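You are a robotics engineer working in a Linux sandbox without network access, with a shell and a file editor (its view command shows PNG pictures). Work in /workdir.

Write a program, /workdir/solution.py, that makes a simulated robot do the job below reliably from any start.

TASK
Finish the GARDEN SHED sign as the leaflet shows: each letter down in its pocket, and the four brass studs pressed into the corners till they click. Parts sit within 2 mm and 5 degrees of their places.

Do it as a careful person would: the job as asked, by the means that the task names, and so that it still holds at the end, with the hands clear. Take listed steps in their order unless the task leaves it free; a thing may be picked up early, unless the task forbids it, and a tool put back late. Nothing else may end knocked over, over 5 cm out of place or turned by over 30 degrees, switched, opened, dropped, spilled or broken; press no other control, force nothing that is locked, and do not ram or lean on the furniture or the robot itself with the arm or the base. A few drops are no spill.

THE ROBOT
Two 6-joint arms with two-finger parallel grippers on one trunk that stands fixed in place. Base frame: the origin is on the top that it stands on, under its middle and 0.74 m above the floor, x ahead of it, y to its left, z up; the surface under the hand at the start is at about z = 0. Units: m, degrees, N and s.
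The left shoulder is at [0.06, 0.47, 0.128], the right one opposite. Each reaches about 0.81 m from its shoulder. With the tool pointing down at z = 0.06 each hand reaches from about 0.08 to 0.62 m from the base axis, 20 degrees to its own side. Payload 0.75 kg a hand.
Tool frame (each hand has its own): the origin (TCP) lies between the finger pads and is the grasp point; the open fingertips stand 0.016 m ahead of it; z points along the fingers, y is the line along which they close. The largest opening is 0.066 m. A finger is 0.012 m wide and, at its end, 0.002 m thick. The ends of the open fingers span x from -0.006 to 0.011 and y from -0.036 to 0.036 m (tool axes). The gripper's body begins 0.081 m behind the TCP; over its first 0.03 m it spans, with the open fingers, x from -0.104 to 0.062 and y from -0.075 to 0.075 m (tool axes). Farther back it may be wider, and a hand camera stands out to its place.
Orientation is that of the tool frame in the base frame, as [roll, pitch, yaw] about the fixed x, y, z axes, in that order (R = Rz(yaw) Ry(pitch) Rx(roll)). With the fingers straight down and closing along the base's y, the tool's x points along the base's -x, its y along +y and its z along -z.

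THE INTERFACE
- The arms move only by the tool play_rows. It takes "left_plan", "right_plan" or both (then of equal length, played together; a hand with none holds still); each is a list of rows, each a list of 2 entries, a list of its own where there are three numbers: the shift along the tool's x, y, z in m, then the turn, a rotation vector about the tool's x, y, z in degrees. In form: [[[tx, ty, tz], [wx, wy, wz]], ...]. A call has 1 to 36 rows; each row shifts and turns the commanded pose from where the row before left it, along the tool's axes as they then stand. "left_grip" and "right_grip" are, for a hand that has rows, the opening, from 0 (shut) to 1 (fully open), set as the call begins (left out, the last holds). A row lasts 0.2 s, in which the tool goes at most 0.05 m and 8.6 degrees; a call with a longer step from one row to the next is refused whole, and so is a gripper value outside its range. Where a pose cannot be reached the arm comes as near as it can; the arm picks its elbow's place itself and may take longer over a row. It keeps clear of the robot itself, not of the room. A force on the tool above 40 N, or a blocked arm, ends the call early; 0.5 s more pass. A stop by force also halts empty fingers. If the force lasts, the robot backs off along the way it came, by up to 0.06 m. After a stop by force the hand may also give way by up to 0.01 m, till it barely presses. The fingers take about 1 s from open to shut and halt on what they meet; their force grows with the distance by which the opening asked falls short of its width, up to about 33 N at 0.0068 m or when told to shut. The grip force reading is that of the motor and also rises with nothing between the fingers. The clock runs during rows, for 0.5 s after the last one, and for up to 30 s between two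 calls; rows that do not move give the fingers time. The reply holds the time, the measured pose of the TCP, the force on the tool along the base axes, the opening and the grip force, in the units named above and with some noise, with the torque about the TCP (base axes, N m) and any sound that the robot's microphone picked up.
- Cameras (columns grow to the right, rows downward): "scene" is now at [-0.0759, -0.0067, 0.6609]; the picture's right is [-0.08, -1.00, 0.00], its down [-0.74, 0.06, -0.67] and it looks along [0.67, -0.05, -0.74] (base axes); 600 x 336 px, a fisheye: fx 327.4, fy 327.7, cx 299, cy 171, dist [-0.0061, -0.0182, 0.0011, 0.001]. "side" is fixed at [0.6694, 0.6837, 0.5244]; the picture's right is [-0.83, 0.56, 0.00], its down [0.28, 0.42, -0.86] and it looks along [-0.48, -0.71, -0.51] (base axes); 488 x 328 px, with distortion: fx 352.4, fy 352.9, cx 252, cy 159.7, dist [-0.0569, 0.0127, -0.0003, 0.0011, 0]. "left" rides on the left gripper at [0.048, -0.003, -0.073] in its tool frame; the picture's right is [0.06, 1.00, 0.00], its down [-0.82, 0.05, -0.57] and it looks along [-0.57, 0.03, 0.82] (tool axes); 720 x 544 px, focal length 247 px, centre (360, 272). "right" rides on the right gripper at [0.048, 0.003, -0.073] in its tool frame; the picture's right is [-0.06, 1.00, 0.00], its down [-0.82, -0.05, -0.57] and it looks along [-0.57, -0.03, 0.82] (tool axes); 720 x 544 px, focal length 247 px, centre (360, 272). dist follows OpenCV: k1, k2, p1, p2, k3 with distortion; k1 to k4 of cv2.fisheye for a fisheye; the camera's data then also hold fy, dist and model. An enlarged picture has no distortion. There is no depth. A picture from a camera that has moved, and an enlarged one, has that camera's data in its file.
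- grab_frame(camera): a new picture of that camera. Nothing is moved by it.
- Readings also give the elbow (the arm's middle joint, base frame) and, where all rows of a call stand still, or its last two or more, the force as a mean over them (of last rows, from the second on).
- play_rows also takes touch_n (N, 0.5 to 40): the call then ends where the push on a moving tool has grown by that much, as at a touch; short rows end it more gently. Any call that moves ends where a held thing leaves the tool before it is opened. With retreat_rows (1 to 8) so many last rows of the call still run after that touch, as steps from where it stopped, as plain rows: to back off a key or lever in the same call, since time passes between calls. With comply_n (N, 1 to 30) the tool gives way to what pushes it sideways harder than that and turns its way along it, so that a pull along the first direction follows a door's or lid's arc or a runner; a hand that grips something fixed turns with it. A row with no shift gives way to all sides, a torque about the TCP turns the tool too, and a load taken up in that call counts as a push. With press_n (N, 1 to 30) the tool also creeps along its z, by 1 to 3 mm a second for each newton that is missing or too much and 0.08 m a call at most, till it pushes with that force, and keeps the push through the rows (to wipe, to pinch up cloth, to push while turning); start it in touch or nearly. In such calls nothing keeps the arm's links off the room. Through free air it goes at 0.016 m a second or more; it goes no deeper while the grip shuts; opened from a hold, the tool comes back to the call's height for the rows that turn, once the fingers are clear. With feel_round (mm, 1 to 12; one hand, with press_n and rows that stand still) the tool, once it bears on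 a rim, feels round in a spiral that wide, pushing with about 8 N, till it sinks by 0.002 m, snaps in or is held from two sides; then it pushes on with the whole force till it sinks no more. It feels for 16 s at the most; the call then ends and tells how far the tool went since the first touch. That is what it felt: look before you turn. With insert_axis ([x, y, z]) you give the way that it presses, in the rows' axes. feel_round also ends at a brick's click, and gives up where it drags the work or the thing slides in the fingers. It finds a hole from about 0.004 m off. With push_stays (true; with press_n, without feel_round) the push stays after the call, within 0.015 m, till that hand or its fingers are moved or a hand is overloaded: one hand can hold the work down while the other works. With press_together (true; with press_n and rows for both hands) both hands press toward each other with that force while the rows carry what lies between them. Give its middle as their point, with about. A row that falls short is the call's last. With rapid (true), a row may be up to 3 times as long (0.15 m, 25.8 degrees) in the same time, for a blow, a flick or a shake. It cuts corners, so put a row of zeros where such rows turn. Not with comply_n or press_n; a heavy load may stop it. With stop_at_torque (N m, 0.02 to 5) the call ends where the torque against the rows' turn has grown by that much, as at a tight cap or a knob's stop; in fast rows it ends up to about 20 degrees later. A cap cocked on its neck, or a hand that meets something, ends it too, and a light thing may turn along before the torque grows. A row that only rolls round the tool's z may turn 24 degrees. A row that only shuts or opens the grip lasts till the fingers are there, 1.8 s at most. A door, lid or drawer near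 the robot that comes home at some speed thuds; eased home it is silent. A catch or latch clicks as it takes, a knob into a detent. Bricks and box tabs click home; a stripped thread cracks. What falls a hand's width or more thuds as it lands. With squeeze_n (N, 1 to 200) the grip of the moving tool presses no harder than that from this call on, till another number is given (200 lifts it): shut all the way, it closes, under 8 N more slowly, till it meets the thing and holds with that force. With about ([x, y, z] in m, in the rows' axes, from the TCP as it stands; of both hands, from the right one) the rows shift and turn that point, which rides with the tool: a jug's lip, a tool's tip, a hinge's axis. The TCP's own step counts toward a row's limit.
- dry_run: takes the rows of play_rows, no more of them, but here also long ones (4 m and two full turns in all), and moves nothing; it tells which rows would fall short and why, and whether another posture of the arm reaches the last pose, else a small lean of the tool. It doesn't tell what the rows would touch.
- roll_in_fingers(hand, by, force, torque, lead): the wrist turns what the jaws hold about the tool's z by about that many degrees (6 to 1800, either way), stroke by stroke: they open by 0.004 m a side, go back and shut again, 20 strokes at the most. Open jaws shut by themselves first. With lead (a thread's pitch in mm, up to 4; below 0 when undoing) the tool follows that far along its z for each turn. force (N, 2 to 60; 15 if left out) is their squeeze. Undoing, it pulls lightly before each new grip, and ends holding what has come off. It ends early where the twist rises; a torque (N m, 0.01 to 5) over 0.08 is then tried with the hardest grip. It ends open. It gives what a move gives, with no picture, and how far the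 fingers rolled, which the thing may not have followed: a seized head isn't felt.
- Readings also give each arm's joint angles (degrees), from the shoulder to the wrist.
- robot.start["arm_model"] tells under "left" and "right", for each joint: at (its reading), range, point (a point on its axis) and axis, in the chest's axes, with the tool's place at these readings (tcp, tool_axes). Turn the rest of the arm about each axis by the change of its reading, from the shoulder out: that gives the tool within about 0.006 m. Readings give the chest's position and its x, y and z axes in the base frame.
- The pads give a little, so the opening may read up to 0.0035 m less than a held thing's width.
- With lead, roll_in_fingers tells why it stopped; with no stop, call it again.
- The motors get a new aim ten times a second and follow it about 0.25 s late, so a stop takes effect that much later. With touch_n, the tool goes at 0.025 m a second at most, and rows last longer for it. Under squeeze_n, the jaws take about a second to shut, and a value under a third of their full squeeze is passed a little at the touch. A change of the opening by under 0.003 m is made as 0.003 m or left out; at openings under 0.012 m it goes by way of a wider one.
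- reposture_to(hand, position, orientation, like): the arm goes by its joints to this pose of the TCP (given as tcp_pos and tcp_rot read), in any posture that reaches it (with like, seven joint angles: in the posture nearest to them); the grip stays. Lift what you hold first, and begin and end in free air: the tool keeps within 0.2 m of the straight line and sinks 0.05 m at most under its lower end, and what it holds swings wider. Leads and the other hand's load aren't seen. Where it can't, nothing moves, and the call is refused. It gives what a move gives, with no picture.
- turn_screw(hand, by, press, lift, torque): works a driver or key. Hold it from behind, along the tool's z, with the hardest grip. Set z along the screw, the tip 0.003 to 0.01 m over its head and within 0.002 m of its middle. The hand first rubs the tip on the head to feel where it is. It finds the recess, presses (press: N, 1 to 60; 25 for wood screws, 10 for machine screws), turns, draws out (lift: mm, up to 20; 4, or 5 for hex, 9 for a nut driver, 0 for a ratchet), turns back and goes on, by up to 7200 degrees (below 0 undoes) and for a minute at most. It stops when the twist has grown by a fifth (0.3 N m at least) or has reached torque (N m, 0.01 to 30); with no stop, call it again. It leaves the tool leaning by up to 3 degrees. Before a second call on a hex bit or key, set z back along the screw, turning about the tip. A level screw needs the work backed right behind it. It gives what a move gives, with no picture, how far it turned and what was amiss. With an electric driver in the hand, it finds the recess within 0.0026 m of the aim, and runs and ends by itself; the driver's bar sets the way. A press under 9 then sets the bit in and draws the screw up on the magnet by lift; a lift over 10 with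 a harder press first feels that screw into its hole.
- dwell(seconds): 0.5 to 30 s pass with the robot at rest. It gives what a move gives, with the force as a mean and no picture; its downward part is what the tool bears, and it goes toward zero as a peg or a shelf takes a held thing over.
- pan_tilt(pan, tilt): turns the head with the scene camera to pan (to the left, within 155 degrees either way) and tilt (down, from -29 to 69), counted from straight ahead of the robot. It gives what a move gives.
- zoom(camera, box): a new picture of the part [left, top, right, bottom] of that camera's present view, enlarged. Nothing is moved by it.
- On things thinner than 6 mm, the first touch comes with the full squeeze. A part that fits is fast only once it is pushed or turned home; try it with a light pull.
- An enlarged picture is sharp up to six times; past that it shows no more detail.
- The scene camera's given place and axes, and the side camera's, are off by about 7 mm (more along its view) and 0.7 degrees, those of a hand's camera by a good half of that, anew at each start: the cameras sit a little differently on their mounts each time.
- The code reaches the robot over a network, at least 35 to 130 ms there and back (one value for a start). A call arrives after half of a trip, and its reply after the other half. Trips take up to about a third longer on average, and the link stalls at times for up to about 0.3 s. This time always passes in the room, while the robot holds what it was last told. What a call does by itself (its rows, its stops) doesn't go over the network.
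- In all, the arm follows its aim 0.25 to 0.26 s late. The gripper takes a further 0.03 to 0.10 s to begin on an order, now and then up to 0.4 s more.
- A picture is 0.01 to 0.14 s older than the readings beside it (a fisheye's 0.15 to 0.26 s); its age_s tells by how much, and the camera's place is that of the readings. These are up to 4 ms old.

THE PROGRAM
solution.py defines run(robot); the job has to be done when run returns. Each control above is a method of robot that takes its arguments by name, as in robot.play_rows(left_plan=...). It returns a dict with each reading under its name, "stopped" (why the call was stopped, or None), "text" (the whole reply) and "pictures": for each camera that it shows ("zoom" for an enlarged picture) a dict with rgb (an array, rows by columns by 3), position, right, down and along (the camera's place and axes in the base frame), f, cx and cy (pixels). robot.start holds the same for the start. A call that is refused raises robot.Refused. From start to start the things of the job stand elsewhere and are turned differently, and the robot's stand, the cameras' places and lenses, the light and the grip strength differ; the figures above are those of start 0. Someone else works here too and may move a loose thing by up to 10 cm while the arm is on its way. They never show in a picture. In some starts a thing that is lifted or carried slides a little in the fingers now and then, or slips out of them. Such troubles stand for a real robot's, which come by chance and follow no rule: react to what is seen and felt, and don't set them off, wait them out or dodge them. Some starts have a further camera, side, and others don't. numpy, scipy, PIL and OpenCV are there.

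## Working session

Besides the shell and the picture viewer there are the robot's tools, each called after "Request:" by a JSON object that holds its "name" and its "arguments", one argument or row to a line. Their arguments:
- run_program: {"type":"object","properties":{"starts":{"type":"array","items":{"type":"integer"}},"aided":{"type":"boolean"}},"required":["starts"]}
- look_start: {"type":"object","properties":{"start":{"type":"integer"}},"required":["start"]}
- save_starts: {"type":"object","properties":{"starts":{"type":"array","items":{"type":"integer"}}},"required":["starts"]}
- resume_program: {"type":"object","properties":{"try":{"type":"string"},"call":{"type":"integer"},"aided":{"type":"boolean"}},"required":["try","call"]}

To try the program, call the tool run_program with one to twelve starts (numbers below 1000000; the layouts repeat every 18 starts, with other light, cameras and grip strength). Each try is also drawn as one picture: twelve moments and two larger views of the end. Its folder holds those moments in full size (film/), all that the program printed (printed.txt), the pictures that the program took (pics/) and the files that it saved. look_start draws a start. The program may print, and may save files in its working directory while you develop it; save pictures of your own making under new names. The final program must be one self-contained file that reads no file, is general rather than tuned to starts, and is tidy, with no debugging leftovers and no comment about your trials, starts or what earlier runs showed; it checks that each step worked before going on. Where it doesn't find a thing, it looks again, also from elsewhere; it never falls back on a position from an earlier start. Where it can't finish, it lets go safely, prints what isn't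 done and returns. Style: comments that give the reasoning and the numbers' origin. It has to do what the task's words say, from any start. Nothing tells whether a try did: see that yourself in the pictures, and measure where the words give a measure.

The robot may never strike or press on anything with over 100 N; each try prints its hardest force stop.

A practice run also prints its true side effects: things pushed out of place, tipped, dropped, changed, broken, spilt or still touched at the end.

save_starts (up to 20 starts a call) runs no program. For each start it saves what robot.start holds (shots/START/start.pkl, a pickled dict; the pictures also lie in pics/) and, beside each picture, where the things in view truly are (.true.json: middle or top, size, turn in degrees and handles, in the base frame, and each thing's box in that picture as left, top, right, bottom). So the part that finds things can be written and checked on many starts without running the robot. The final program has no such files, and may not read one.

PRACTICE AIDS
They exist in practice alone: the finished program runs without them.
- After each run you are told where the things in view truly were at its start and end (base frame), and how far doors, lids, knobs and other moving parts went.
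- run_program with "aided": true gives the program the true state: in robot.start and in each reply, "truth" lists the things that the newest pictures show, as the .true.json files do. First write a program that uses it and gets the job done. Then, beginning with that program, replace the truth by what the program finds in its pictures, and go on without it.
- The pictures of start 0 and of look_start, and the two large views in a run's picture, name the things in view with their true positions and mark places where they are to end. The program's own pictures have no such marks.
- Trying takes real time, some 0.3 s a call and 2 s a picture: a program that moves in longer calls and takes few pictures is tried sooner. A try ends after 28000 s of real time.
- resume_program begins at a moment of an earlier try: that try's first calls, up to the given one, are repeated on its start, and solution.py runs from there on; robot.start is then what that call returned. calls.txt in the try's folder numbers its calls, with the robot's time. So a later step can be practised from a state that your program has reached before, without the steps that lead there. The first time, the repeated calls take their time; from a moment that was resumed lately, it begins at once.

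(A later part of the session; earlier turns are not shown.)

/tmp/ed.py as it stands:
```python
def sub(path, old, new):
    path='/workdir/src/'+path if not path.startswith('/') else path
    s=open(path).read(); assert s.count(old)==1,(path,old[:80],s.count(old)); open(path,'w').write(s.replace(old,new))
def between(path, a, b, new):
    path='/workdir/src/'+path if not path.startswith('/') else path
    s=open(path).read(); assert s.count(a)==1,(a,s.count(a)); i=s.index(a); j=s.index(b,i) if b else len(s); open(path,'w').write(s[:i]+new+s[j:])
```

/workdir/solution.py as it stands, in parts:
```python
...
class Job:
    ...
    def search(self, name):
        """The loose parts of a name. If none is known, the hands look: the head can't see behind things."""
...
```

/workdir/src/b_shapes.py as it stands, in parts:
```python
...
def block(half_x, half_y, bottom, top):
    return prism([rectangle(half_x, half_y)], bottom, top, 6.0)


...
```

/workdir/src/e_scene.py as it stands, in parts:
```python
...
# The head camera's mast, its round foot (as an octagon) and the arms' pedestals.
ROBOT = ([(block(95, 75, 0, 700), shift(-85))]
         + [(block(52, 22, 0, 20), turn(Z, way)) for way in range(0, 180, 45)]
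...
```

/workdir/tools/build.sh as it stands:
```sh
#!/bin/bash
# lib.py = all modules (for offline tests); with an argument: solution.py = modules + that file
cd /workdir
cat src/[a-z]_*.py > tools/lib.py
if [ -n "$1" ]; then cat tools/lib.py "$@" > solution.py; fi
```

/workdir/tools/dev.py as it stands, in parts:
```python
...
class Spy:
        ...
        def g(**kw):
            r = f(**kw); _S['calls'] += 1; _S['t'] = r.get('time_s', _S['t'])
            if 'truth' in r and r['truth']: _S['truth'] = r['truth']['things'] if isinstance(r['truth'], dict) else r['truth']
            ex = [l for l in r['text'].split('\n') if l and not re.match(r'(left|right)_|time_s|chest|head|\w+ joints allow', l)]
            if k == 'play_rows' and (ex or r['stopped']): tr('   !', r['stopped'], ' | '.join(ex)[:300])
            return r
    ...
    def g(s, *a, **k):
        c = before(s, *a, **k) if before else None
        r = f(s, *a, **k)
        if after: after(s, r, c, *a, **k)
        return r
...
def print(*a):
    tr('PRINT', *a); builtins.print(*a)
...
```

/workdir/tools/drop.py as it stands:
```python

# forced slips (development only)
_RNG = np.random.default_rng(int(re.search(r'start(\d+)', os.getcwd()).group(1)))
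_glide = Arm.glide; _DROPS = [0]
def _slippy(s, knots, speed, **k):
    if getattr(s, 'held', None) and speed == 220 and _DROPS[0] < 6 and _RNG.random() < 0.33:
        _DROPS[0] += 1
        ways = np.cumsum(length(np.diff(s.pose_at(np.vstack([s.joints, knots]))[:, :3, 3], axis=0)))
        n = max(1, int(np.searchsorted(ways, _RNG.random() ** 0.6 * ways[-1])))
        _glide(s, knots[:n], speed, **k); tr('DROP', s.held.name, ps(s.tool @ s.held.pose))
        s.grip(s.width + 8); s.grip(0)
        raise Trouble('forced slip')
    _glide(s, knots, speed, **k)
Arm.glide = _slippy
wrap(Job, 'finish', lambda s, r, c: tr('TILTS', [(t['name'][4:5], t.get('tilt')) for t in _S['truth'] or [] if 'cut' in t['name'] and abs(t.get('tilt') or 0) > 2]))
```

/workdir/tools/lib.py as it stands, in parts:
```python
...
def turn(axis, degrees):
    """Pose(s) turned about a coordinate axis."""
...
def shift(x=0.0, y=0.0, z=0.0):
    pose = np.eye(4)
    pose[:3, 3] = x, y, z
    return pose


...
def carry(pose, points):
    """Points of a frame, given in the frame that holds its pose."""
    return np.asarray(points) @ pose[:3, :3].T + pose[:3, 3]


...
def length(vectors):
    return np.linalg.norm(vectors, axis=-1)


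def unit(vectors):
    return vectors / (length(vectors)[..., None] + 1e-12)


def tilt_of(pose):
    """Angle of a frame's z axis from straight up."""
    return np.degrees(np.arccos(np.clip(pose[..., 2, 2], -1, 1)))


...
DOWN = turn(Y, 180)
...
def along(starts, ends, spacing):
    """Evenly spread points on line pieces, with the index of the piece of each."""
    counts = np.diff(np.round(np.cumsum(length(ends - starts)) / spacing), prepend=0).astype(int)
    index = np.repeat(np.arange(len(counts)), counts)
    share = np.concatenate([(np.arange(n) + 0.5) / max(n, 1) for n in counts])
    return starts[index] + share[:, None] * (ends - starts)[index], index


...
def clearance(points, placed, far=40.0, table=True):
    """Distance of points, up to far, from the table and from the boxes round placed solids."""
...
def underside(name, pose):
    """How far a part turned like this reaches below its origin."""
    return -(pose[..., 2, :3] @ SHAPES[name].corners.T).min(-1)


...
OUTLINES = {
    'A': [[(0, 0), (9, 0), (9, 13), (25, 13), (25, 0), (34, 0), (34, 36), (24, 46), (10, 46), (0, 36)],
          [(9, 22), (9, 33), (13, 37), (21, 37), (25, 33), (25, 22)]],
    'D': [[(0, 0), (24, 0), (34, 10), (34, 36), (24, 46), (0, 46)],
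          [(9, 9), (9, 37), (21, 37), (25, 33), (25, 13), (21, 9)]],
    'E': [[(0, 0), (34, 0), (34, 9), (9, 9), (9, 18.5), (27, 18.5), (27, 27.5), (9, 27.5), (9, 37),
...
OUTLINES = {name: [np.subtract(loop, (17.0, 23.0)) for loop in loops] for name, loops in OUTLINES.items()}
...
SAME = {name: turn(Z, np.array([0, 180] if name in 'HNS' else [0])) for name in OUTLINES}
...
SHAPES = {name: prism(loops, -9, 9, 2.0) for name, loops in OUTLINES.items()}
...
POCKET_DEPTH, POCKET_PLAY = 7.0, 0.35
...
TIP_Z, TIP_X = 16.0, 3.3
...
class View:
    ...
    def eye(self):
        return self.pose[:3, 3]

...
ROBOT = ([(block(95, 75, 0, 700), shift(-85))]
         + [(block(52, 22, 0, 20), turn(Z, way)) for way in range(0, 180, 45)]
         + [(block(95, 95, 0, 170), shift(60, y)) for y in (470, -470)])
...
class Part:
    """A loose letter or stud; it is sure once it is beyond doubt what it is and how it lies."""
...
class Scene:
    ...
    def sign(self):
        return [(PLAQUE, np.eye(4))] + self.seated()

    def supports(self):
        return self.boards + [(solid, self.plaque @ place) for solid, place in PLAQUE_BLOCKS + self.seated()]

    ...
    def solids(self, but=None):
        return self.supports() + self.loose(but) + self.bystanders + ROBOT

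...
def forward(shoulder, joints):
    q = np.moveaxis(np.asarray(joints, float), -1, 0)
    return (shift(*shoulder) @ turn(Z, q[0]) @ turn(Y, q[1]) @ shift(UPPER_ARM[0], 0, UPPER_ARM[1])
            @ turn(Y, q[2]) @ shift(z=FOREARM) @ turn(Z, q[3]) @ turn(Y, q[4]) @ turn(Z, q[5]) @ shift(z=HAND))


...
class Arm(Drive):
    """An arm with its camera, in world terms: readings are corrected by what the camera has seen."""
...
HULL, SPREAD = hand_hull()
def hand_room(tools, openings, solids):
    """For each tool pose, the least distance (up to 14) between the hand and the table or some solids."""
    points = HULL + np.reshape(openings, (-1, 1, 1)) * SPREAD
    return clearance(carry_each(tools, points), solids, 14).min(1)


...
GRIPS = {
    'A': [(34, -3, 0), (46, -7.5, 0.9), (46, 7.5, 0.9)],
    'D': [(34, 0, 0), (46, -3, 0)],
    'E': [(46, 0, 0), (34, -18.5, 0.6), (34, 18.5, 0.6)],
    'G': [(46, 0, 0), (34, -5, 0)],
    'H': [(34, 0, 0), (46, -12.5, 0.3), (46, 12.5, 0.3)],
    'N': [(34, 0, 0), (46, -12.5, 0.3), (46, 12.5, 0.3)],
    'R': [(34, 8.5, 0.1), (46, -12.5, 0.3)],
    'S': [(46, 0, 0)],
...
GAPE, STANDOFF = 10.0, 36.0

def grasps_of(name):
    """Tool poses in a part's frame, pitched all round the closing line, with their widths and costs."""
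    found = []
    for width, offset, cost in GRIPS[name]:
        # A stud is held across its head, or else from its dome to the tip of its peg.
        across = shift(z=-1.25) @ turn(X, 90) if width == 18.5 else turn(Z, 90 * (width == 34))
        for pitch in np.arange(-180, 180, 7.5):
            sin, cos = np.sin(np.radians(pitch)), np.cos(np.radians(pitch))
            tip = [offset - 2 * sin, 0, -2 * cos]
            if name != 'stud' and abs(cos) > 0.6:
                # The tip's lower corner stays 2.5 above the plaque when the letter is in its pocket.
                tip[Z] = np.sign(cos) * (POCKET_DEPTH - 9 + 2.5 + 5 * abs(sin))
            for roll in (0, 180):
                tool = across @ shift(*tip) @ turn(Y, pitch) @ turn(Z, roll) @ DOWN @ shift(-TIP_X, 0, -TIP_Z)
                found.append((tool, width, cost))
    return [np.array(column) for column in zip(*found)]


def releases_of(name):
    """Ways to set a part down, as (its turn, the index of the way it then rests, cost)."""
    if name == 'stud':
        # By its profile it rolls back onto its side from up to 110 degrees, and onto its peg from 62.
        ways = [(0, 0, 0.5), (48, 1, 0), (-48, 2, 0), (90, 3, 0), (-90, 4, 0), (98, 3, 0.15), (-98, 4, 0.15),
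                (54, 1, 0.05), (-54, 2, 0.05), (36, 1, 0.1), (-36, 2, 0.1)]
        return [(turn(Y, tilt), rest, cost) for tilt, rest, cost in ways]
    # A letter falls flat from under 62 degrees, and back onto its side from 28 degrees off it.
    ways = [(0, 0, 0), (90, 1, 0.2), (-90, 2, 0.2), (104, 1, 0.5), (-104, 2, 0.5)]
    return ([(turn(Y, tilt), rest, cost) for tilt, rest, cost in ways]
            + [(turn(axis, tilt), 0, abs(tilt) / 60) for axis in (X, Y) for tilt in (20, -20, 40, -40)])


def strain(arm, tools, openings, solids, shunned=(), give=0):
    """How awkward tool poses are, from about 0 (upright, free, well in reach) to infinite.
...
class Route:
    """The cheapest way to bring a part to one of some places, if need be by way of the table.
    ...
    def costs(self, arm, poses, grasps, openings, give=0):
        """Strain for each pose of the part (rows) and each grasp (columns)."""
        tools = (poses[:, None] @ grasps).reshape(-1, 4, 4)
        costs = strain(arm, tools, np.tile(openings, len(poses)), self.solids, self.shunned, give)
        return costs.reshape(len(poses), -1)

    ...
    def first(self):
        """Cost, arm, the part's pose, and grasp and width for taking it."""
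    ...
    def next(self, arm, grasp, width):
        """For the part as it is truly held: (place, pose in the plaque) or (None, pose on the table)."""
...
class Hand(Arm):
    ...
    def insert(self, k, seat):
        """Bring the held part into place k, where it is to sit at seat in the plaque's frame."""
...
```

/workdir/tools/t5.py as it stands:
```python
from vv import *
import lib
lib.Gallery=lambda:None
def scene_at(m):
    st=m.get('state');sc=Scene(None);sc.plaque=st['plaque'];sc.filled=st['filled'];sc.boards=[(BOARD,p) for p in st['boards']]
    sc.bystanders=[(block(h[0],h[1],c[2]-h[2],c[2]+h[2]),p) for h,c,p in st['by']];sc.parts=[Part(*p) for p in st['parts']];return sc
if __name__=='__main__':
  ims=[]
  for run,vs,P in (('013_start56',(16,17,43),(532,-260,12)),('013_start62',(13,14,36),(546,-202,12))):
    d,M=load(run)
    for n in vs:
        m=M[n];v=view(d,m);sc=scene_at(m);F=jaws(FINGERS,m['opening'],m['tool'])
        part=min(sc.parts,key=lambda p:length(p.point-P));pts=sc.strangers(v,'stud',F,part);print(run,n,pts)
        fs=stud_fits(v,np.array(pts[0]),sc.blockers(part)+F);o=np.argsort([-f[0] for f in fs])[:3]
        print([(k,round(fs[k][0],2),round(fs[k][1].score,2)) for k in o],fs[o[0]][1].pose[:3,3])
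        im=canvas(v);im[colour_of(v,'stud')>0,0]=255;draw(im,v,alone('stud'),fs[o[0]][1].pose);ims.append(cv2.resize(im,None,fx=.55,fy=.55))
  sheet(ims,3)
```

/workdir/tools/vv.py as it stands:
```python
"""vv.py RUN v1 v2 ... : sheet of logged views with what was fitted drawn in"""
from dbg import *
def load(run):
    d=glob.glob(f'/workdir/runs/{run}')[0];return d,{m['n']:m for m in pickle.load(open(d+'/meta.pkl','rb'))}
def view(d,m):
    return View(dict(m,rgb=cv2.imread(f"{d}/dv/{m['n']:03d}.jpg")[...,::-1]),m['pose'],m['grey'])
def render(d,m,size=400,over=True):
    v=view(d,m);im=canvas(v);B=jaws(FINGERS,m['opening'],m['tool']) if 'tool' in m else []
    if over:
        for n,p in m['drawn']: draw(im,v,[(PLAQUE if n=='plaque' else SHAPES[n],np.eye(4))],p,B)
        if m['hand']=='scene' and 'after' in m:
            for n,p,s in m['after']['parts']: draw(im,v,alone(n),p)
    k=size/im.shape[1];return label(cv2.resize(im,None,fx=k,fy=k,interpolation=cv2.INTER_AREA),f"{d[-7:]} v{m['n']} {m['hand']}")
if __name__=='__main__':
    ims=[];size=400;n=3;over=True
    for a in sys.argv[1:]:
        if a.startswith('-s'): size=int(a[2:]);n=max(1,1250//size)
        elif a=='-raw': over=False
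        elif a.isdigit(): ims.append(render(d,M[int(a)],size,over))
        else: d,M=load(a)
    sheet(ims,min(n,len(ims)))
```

View /workdir/v/a.png

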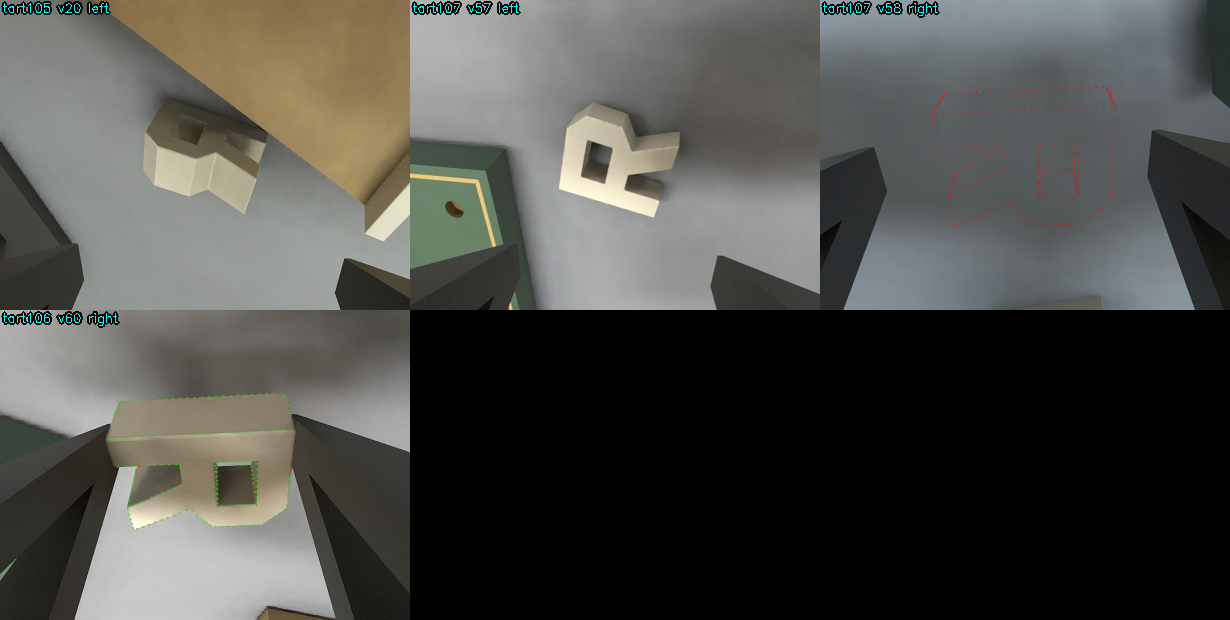

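```bash
cd /workdir; grep -n -B6 -A12 "out of reach" runs/019_start102/trace.txt | cut -c1-330; echo; awk '/INSERT left N/{f=1} f&&/plaque|INSERT|PRINT|IN proud|held/{print} /IN proud/{if(f)exit}' runs/019_start104/trace.txt | cut -c1-200
```

```text
423- 595    872 v176       move 25 err [-0.8   0.13 -0.12] F [0.7 1.2 3. ]
424- 596    873 v176       grip 28.0 27.6
425- 601    881 v178 STUDY stud [115.0 -75.0 9.6 t54 az96 h96] -> stud[114.0 -78.3 9.3 t48 az97 h97]
426- 601    881 v178   route stud [114.0 -78.3 9.3 t48 az97 h97] cost 1.01 right 18.0 lean 25
427- 601    881 v178 TAKE right stud [114.0 -78.3 9.3 t48 az97 h-83] q [86. 35. 83. -6. 86. -7.] room [4.12]
428- 603    888 v179     refit stud 0.96 n74 [-0.04  0.12 -2.54 -0.18 -0.03 -0.42]
429: 605    891 v179    ! None right hand out of reach, approached as far as the arm can: row 2 (row 2: the arm would meet the robot's body; short by 0.005 m and 0.0 degrees)
430- 606    893 v179       move 30 err [0.06 0.96 4.73] F [-0.6  3.1  1.3]
431- 607    894 v179       grip 0 16.7
432- 609    896 v180     refit stud 0.98 n44 [ 0.04  0.12 -0.18 -0.57 -0.08  0.07]
433- 609    896 v180   taken w 16.7 vs plan [-1.52 -0.06  4.31  0.09  0.41 -0.29]
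434- 609    896 v180 INSERT right stud 12 lean 23 q [46. 40. 67. -2. 49.  7.]
435- 611    900 v181     refit stud 0.94 n41 [-0.26 -0.37  0.5  -0.79 -1.22 -0.08]
436- 612    900 v182     plaque [ 0.98 -0.83  0.92  0.23  0.05  0.16] rel [ 0.98 -1.91 28.48  1.33  0.78 -0.54] F [1.6 2.5 2.1]
437- 614    904 v182       move 25 err [-0.8   0.35  1.8 ] F [2.1 1.2 1.5]
438- 615    905 v182       move 25 err [-1.1  -1.23 -2.6 ] F [2.6 2.4 1.5]
439- 616    906 v182       move 25 err [-0.6  -1.32 -0.3 ] F [-0.7  0.3  1.3]
440- 617    908 v182       move 15 err [0.1  0.74 3.13] F [2.8 2.  3.2]
441- 618    908 v183     refit stud 0.98 n45 [-0.02  0.08 -0.15  0.11  0.87 -0.01]

 209    313 v66  INSERT left N 5 lean 15 q [ -69.   46.   56.   -9.   66. -149.]
 211    321 v67      held changed [ 0.   -0.66 -0.81  5.37 -1.43  1.42]
 212    321 v68      plaque [-0.32  1.02 -0.39  0.18  0.43 -0.1 ] rel [-0.51 -0.11 25.52 -1.96  5.81  0.12] F [ 2.2 -2.6  2.8]
 218    326 v70      plaque [ 0.15 -0.04  0.16  0.03  0.01  0.08] rel [-0.2   0.09  7.76 -0.72  0.87  0.  ] F [ 2.1  2.3 14.6]
 224    332 v72      plaque [ 0.09 -0.19 -0.25 -0.02  0.06 -0.05] rel [-0.32  0.33  8.06 -0.46  0.44 -0.14] F [ 3.7 -3.7  4.1]
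 229    336 v74      plaque [-0.3  -0.12  0.04 -0.01 -0.   -0.05] rel [-0.35  0.82  8.44  0.69  0.68  0.16] F [ 3.1 -6.7  0.4]
 239    347 v76      plaque [ 0.26  0.09  0.1   0.08 -0.05  0.02] rel [ 1.59  0.19  8.14 -0.84 -1.63  0.08] F [ 3.2 -1.5 14.1]
 245    354 v77      held changed [-0.01  0.47  0.74 -3.76  0.57 -1.07]
 246    354 v78      plaque [ 0.17 -0.18 -0.12 -0.07  0.13 -0.03] rel [-0.9   0.22  6.61  0.84 -3.75 -0.11] F [ 1.1 -0.1 10.5]
 256    364 v80      plaque [-0.15  0.21 -0.12 -0.   -0.03  0.03] rel [-0.89  0.06  6.14  0.57 -1.24  0.08] F [-0.7  1.5  3.5]
 266    375 v82      plaque [ 0.1   0.4  -0.08  0.01 -0.02  0.06] rel [ 0.24  0.27  5.18  0.94  0.13 -0.19] F [ 0.8  1.7 13.9]
 269    377 v84      plaque [ 0.04  0.05  0.18 -0.   -0.08  0.02] rel [ 0.01  0.14  4.92  1.46  0.41 -0.16] F [-0.4  4.7  7.8]
 277    385 v86      plaque [-0.07 -0.38  0.15 -0.01  0.01 -0.06] rel [-1.56 -2.    6.36 -0.59 -0.2  -0.22] F [ 1.9 -3.2 12.6]
 286    396 v87      held changed [-0.1  -0.46 -0.25  3.06 -0.66  1.28]
 287    396 v88      plaque [-0.01  0.12 -0.14  0.06 -0.01  0.05] rel [ 1.62  2.04  6.49  0.04  3.52 -0.54] F [ 3.1 -2.6 10.5]
 288    398 v88  PRINT Trying again: the N does not find its way in
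 295    407 v89  INSERT left N 5 lean 19 q [ -67.   44.   59.  -15.   63. -145.]
 297    414 v90      held changed [ 0.13 -0.4  -0.67  3.3   0.68  0.79]
 298    414 v91      plaque [-0.45  0.81 -0.39  0.25  0.43 -0.11] rel [-1.8   2.   26.53  0.85  3.77  0.15] F [ 1.8 -2.3  2.9]
 303    419 v92      held changed [-0.27  0.7   0.67 -5.19 -1.88 -1.81]
 304    419 v93      plaque [ 0.64  0.15  0.19 -0.01  0.01  0.08] rel [-0.69 -0.09  2.33 -1.75 -5.25 -0.24] F [ 2.9 -2.7  3.1]
 309    425 v95      plaque [-0.53 -0.41 -0.07 -0.11  0.06 -0.05] rel [ 0.09 -0.23 -0.9  -0.25 -0.63 -0.3 ] F [ 3.2 -6.4 -1.8]
 309    425 v95    IN proud -0.6 snapped False
```

```bash
cd /workdir; awk '$1>=478 && $1<=545' runs/019_start109/trace.txt | grep "plaque\|INSERT\|PRINT\|IN proud\|held\|refit" | cut -c1-170 | head -40
```

```text
 482    624 v159     refit stud 0.94 n54 [-0.    0.01  0.22 -0.34  0.21 -0.15]
 483    624 v160     plaque [ 0.25  0.26 -0.01 -0.07 -0.01  0.05] rel [-0.77  0.74  6.35  0.06  0.1  -0.36] F [-0.8 -2.2 17.1]
 489    632 v161     refit stud 0.93 n54 [ 0.03 -0.01 -0.04 -0.3  -0.39 -0.3 ]
 490    632 v162     plaque [-0.19  0.08 -0.18 -0.06  0.01  0.04] rel [ 0.87 -0.77  6.25 -0.12 -0.58 -0.35] F [-0.6 -3.4 20.4]
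 498    642 v163     refit stud 0.93 n54 [-0.05  0.02  0.08 -0.23  0.2  -0.25]
 499    642 v164     plaque [-0.09 -0.42  0.02 -0.07 -0.02 -0.06] rel [-0.91  0.93  6.48  0.27  0.19 -0.12] F [-2.5 -6.1 15.3]
 507    652 v165     refit stud 0.93 n55 [-0.    0.02  0.05 -0.15 -0.17 -0.1 ]
 508    652 v166     plaque [ 0.12 -0.24 -0.12 -0.    0.03 -0.03] rel [-0.04  1.03  6.54  0.11 -0.32 -0.03] F [ 0.6 -2.1 15.1]
 516    662 v167     refit stud 0.93 n56 [ 0.09 -0.09 -0.19 -0.24 -1.15  0.06]
 517    662 v168     plaque [ 0.02  0.19 -0.04  0.05 -0.01 -0.01] rel [ 1.91 -1.21  6.42 -0.17 -1.16  0.31] F [ 0.9 -3.1 18.4]
 524    671 v169     refit stud 0.95 n56 [-0.11  0.07  0.3  -0.64  0.03  0.37]
 525    671 v170     plaque [ 0.13  0.05  0.24 -0.01 -0.    0.01] rel [-0.85  1.37  6.88 -0.15  0.22  0.55] F [-1.3 -1.6 10.3]
 534    682 v171     refit stud 0.94 n56 [ 0.04  0.04  0.05 -0.08 -0.62 -0.33]
 535    682 v172     plaque [-0.13  0.34 -0.14 -0.09 -0.01  0.02] rel [ 1.03 -0.22  7.17  0.51 -1.07 -0.29] F [ 1.9  0.4 12.4]
 541    690 v173     refit stud 0.96 n52 [-0.04 -0.01  0.06 -0.2   0.3  -0.17]
 542    690 v174     plaque [ 0.03 -0.2  -0.19  0.04 -0.01  0.01] rel [-0.24 -0.05  7.17  0.32  0.14 -0.05] F [ 0.9 -4.1 19.4]
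 543    692 v174 PRINT Trying again: the stud does not find its way in
```

```bash
cd /workdir; awk '$1>=466 && $1<=500' runs/019_start109/trace.txt | cut -c1-150 | head -44; python tools/vv.py -s410 019_start109 157 159 161 167 173 174 019_start104 66 67 69
```

```text
 466    605 v156     plaque [ 0.39 -0.02  0.43 -0.21 -0.22 -0.  ] rel [-0.37 -0.72 30.59  0.56  0.85 -0.04] F [1.3 1.2 1.8]
 468    608 v156       move 25 err [-0.24  1.25 -0.19] F [-0.1  1.5  1.8]
 469    610 v156       move 25 err [-0.24  0.75  0.61] F [-0.9  0.9  2.9]
 470    611 v156       move 25 err [-0.34  0.35  0.51] F [0.5 1.  2.4]
 471    612 v156       move 25 err [-0.54  0.05 -0.29] F [-0.1  0.7  2.1]
 472    613 v156       move 25 err [-0.34  0.04 -0.4 ] F [-0.4  0.1  1.9]
 473    615 v156       move 15 err [-0.13  0.14  5.62] F [ 0.5 -2.9 18.8]
 474    615 v157     refit stud 0.93 n54 [ 0.1  -0.11 -0.33  0.27 -0.94  0.02]
 475    615 v158     plaque [-0.27 -0.09  0.04 -0.02 -0.06 -0.06] rel [ 0.23 -0.1   5.92  0.16 -1.03  0.06] F [ 0.5 -2.9 18.8]
 478    620 v158       move 25 err [ 0.33  0.01 -1.76] F [ 0.6 -0.1  1.7]
 479    621 v158       move 25 err [ 0.63  0.31 -0.2 ] F [1.1 0.9 2.6]
 480    622 v158       move 25 err [-0.55 -0.6  -2.39] F [1.1 2.3 2.1]
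 481    624 v158       move 15 err [-0.25  0.5   5.58] F [-0.8 -2.2 17.1]
 482    624 v159     refit stud 0.94 n54 [-0.    0.01  0.22 -0.34  0.21 -0.15]
 483    624 v160     plaque [ 0.25  0.26 -0.01 -0.07 -0.01  0.05] rel [-0.77  0.74  6.35  0.06  0.1  -0.36] F [-0.8 -2.2 17.1]
 486    629 v160       move 25 err [ 0.09 -0.01  1.62] F [0.4 0.7 1.5]
 487    630 v160       move 25 err [ 0.2   0.19 -0.48] F [0.1 1.  2.1]
 488    632 v160       move 15 err [ 0.21 -0.01  5.64] F [-0.6 -3.4 20.4]
 489    632 v161     refit stud 0.93 n54 [ 0.03 -0.01 -0.04 -0.3  -0.39 -0.3 ]
 490    632 v162     plaque [-0.19  0.08 -0.18 -0.06  0.01  0.04] rel [ 0.87 -0.77  6.25 -0.12 -0.58 -0.35] F [-0.6 -3.4 20.4]
 493    637 v162       move 25 err [ 0.44 -0.91  1.89] F [1.1 3.7 0.7]
 494    638 v162       move 25 err [-0.25 -0.51 -0.29] F [0.4 1.4 2.4]
 495    639 v162       move 25 err [-1.57 -0.2   0.48] F [-2.9 -6.1 -0.8]
 496    640 v162       move 25 err [-1.46 -0.31 -1.39] F [1.  0.7 2.9]
 497    642 v162       move 15 err [-0.94 -0.02  5.82] F [-2.5 -6.1 15.3]
 498    642 v163     refit stud 0.93 n54 [-0.05  0.02  0.08 -0.23  0.2  -0.25]
 499    642 v164     plaque [-0.09 -0.42  0.02 -0.07 -0.02 -0.06] rel [-0.91  0.93  6.48  0.27  0.19 -0.12] F [-2.5 -6.1 15.3]
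```

View /workdir/v/a.png

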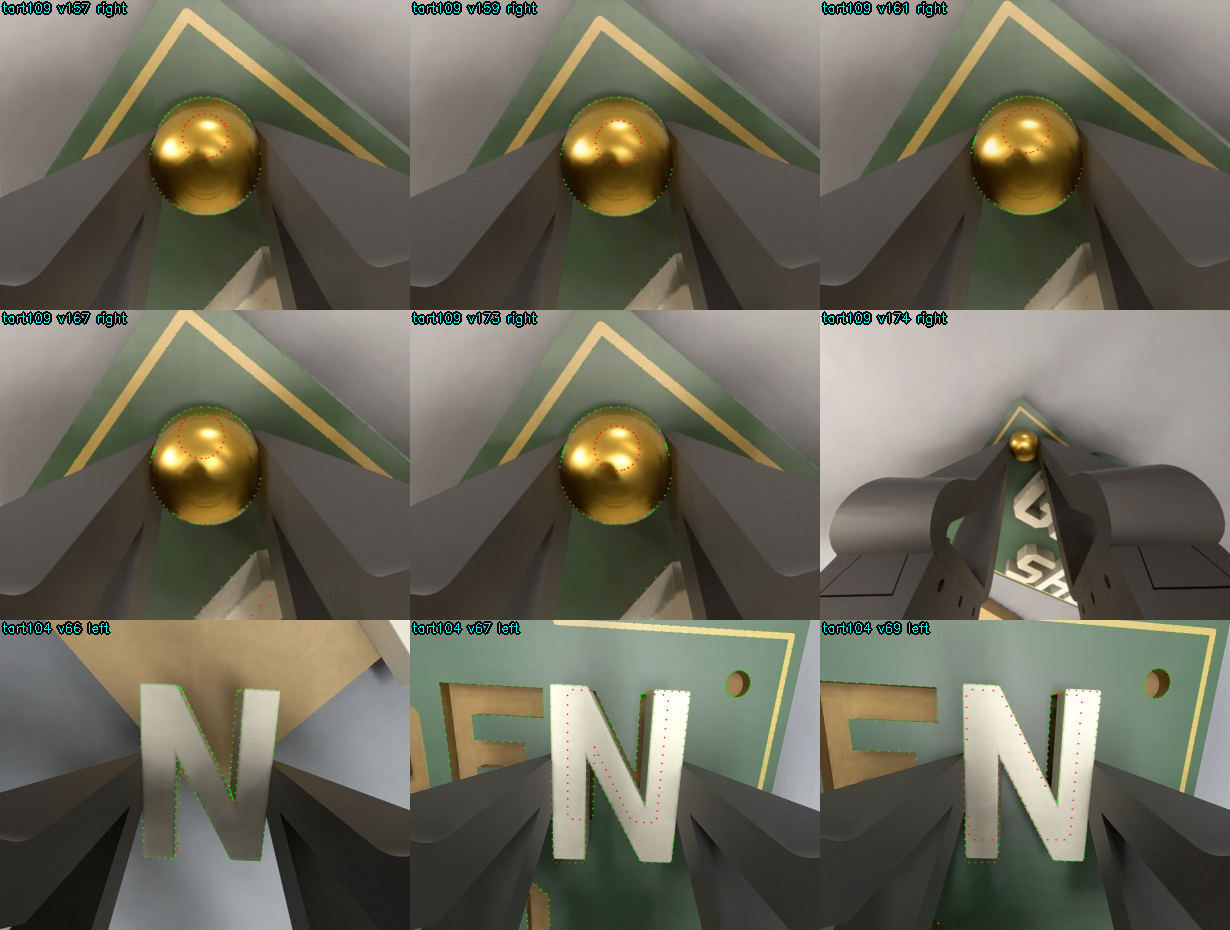

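```bash
cd /workdir; cp tools/lib.py /tmp/lib_019.py; cat > /tmp/e6.py <<'E'
from ed import *
sub('g_plan.py',"'R': [(34, 8.5, 0.1), (46, -12.5, 0.3)],","'R': [(34, 8.5, 0.1), (46, -12.5, 0.3), (46, 8, 0.9)],")
between('g_plan.py','def grasps_of(name):','def releases_of(','''def strokes(name):
    """Points along the middle of a letter's strokes."""
    starts, ends = (np.vstack([np.roll(loop, -k, 0) for loop in OUTLINES[name]]) for k in (0, 1))
    rim, index = along(starts, ends, 1.0)
    points = rim + 4.4 * unit(ends - starts)[index, ::-1] * [-1, 1]
    return np.pad(points[length(points[:, None] - rim).min(1) > 4], ((0, 0), (0, 1)))


def grasps_of(name):
    """Tool poses in a part's frame, pitched all round the closing line, with their widths and costs."""
    tips, pitches = [], np.arange(-180, 180, 7.5)
    for width, offset, cost in GRIPS[name]:
        # A stud is held across its head, or else from its dome to the tip of its peg.
        across = shift(z=-1.25) @ turn(X, 90) if width == 18.5 else turn(Z, 90 * (width == 34))
        for pitch in pitches:
            sin, cos = np.sin(np.radians(pitch)), np.cos(np.radians(pitch))
            tip = [offset - 2 * sin, 0, -2 * cos]
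            if name != 'stud' and abs(cos) > 0.6:
                # The tip's lower corner stays 2.5 above the plaque when the letter is in its pocket.
                tip[Z] = np.sign(cos) * (POCKET_DEPTH - 9 + 2.5 + 5 * abs(sin))
            tips.append((across @ shift(*tip) @ turn(Y, pitch), width, cost))
    if name != 'stud':
        # A letter that stands close beside something can still be lifted out by its faces, near its top.
        middles = strokes(name)
        for spin in turn(X, 90) @ turn(Y, pitches):
            tips.append((shift(*middles[length(middles - 12 * spin[:3, 2]).argmin()]) @ spin, 18, 2))
    found = [(tip @ turn(Z, roll) @ DOWN @ shift(-TIP_X, 0, -TIP_Z), width, cost)
             for tip, width, cost in tips for roll in (0, 180)]
    return [np.array(column) for column in zip(*found)]


''')
E
cd /tmp && python e6.py; cd /workdir; tools/build.sh; cat > tools/t12.py <<'E'
"""feasibility of taking parts that rest at random poses near the boards and the plaque"""
from vv import *
import lib,time
from t5 import scene_at
arms=[Arm(FakeRobot,h) for h in('left','right')]
d,M=load('019_start105');sc=scene_at(M[48]);part=[p for p in sc.parts if p.name=='R'][0]
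if len(sys.argv)<2:
    for give in(0,3):
        t0=time.time();r=Route(sc,arms,part,[2],[],give);c,arm,pose,g,w=r.first();print(give,c,arm.name,w,180-tilt_of(pose@g),(pose@g@shift(TIP_X,0,TIP_Z))[:3,3],hand_room((pose@g)[None],w+10,r.solids),time.time()-t0)
        k,to=r.next(arm,g,w);print(k,tilt_of(to),180-tilt_of(to@g))
    sys.exit()
rng=np.random.default_rng(int(sys.argv[1]));import collections
stat=collections.Counter();bad=[]
for run in sorted(glob.glob('/workdir/runs/019_*')):
    d,M=load(run.split('/')[-1]);sc=scene_at(M[14]);sc.parts=[]
    for it in range(60):
        name=rng.choice(list('ADEGHNRS')+['stud']*3);kind=rng.choice(['flat','side','end']) if name!='stud' else rng.choice(['dome','peg','sside'])
        spin=turn(Z,rng.uniform(0,360))@dict(flat=np.eye(4),side=turn(Y,rng.choice([90,-90])),end=turn(X,rng.choice([90,-90])),dome=turn(Y,180),peg=turn(Y,48),sside=turn(Y,90))[kind]
        while True:
            pose=shift(rng.uniform(150,570),rng.uniform(-480,460),underside(name,spin))@spin
            c=clearance(carry(pose,SHAPES[name].points),sc.supports(),table=False).min()
            if 0.5<c<12 and clearance(carry(pose,SHAPES[name].points),sc.bystanders+ROBOT,table=False).min()>5: break
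        p=Part(name,pose,True);sc.parts=[p];solids=sc.solids(p);G,W,F=grasps_of(name);res='inf'
        for give in(0,3):
            tools=((pose@SAME[name][::1 if name!='stud' else 1])[:,None]@G).reshape(-1,4,4)
            best=min((strain(a,tools,np.tile(W+GAPE-1.5*give,len(tools)//len(G)),solids,(),give)).min() for a in arms)
            if best<np.inf: res=f'g{give}'+('hard' if best>4 else '');break
        stat[kind,res]+=1
        if res=='inf': bad.append(f'{name} {kind} {pose[:2,3].round()} c{c:.0f}')
for k in sorted(stat): print(k,stat[k],end='; ')
print();print(bad[:40])
E
python tools/t12.py; OMP_NUM_THREADS=1 python tools/t12.py 1
```

```text
0 7.377131831740421 left 18 7.520678406642162 [230.56 333.8   29.45] [14.] 2.2300424575805664
None 40.00000000000001 50.41007639677662
3 7.3408134001175975 left 18 0.4395463319297903 [230.56 333.8   29.45] [7.54] 2.119123697280884
None 40.00000000000001 50.0
(np.str_('dome'), 'g0') 60; (np.str_('dome'), 'g0hard') 1; (np.str_('dome'), 'g3hard') 1; (np.str_('end'), 'g0') 187; (np.str_('flat'), 'g0') 170; (np.str_('flat'), 'g3') 1; (np.str_('flat'), 'g3hard') 2; (np.str_('peg'), 'g0') 45; (np.str_('peg'), 'g0hard') 6; (np.str_('peg'), 'g3') 2; (np.str_('peg'), 'g3hard') 9; (np.str_('side'), 'g0') 163; (np.str_('side'), 'g0hard') 1; (np.str_('sside'), 'g0') 64; (np.str_('sside'), 'g0hard') 6; (np.str_('sside'), 'g3') 1; (np.str_('sside'), 'g3hard') 1; 
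[]
```

```bash
cd /workdir; grep -H "out of reach" runs/01[3-9]*/trace.txt | cut -c1-220; python - <<'E'
import sys,pickle,glob
sys.path.insert(0,'/workdir/tools')
from dbg import *
# how close to the mast's axis did the wrist come in moves that were not cut short?
arms={h:Arm(FakeRobot,h) for h in('left','right')};out=[]
for f in glob.glob('/workdir/runs/01[569]*/ctl.pkl'):
    for c in pickle.load(open(f,'rb')):
        T=forward(arms[c['h']].shoulder,c['got'])
        if length(T[:2,3])<260:
            P=carry(T,HULL);P=P[P[:,2]>60];out.append((round(length(P[:,:2]).min()),round(P[length(P[:,:2]).argmin(),2]),round(hand_room(T[None],30,ROBOT[:1])[0]),f[14:26],T[:3,3].round().tolist()))
for o in sorted(out)[:14]: print(o)
print([o for o in out if '102' in o[3] and abs(o[4][0]-112)<12][-6:])
E
```

```text
runs/019_start102/trace.txt: 605    891 v179    ! None right hand out of reach, approached as far as the arm can: row 2 (row 2: the arm would meet the robot's body; short by 0.005 m and 0.0 degrees)
(6, 264, -5, '016_start81/', [108.0, 81.0, 58.0])
(6, 274, -7, '015_start84/', [94.0, -70.0, 58.0])
(7, 262, -4, '019_start101', [123.0, 69.0, 59.0])
(7, 263, -4, '016_start81/', [107.0, 86.0, 57.0])
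(8, 239, -8, '019_start101', [120.0, 69.0, 35.0])
(8, 247, -8, '015_start84/', [92.0, -69.0, 30.0])
(8, 262, -14, '019_start101', [114.0, 67.0, 59.0])
(8, 273, -13, '015_start84/', [87.0, -68.0, 56.0])
(9, 93, -3, '015_start70/', [85.0, -82.0, 34.0])
(9, 126, -1, '015_start70/', [94.0, -84.0, 29.0])
(9, 128, -2, '015_start70/', [92.0, -86.0, 33.0])
(9, 148, -2, '015_start70/', [94.0, -93.0, 53.0])
(9, 224, -5, '019_start101', [123.0, 69.0, 21.0])
(9, 230, -6, '019_start101', [122.0, 69.0, 27.0])
[(25, 129, 14, '019_start102', [123.0, -50.0, 64.0]), (14, 165, -1, '019_start102', [104.0, -52.0, 49.0]), (17, 145, 2, '019_start102', [106.0, -61.0, 28.0]), (17, 145, 2, '019_start102', [106.0, -61.0, 28.0]), (19, 135, 3, '019_start102', [107.0, -66.0, 19.0]), (19, 184, 5, '019_start102', [107.0, -64.0, 68.0])]
```

```bash
cd /workdir; cat > /tmp/t2all.sh <<'E'
cd /workdir; L=$(ls -d runs/00[67]_start* | sed 's/.*start//' | sort -n | tr '\n' ' '); set -- $L
(OMP_NUM_THREADS=1 python tools/t2.py ${@:1:9} > /tmp/p0 2>&1 & OMP_NUM_THREADS=1 python tools/t2.py ${@:10} > /tmp/p1 2>&1; wait); cat /tmp/p0 /tmp/p1 > /tmp/plan.txt
awk '{printf "%s:%s ",$1,$3}' /tmp/plan.txt; echo; echo INF $(grep -o INF /tmp/plan.txt | wc -l) faces $(grep -o "[lr]18:" /tmp/plan.txt | wc -l); grep -o "\[[0-9.]*\]" /tmp/plan.txt | tr -d '[]' | awk '{s+=$1} END{print "total cost",s}'
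E
bash /tmp/t2all.sh; grep -o "[A-Z][0-9]*\[[0-9.]*\] [lr]18:[^|]*" /tmp/plan.txt
```

```text
18:n=21 19:n=16 20:n=22 21:n=20 22:n=17 23:n=16 24:n=20 25:n=19 26:n=17 27:n=19 28:n=18 29:n=22 30:n=19 31:n=17 32:n=19 33:n=20 34:n=22 35:n=17 
INF 0 faces 1
total cost 425.9
R91[7.4] l18:8/14>50 l46:0/10>0 
```

```bash
cd /workdir; cat > /tmp/e7.py <<'E'
from ed import *
sub('e_scene.py',"ROBOT = ([(block(95, 75, 0, 700), shift(-85))]","ROBOT = ([(block(95, 75, 0, 700), shift(-85)), (block(28, 40, 0, 700), np.eye(4))]")
E
cd /tmp && python e7.py; cd /workdir; tools/build.sh; bash /tmp/t2all.sh;  grep -o "[A-Z][0-9]*\[[0-9.]*\] [lr]18:[^|]*" /tmp/plan.txt
```

```text
18:n=21 19:n=16 20:n=22 21:n=20 22:n=17 23:n=16 24:n=20 25:n=19 26:n=17 27:n=19 28:n=18 29:n=22 30:n=18 31:n=17 32:n=19 33:n=20 34:n=22 35:n=17 
INF 0 faces 1
total cost 426.2
R91[7.4] l18:8/14>50 l46:0/10>0 
```

```bash
cd /workdir; python - <<'E'
import sys; sys.path.insert(0,'/tmp')
from ed import *
sub('/workdir/tools/drop.py',"_DROPS = [0]","_DROPS = [0 if int(re.search(r'start(\\d+)', os.getcwd()).group(1)) >= 1000 else 99]")
E
tools/build.sh tools/dev.py tools/drop.py; python -m py_compile solution.py && echo ok
```

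```text
ok
```

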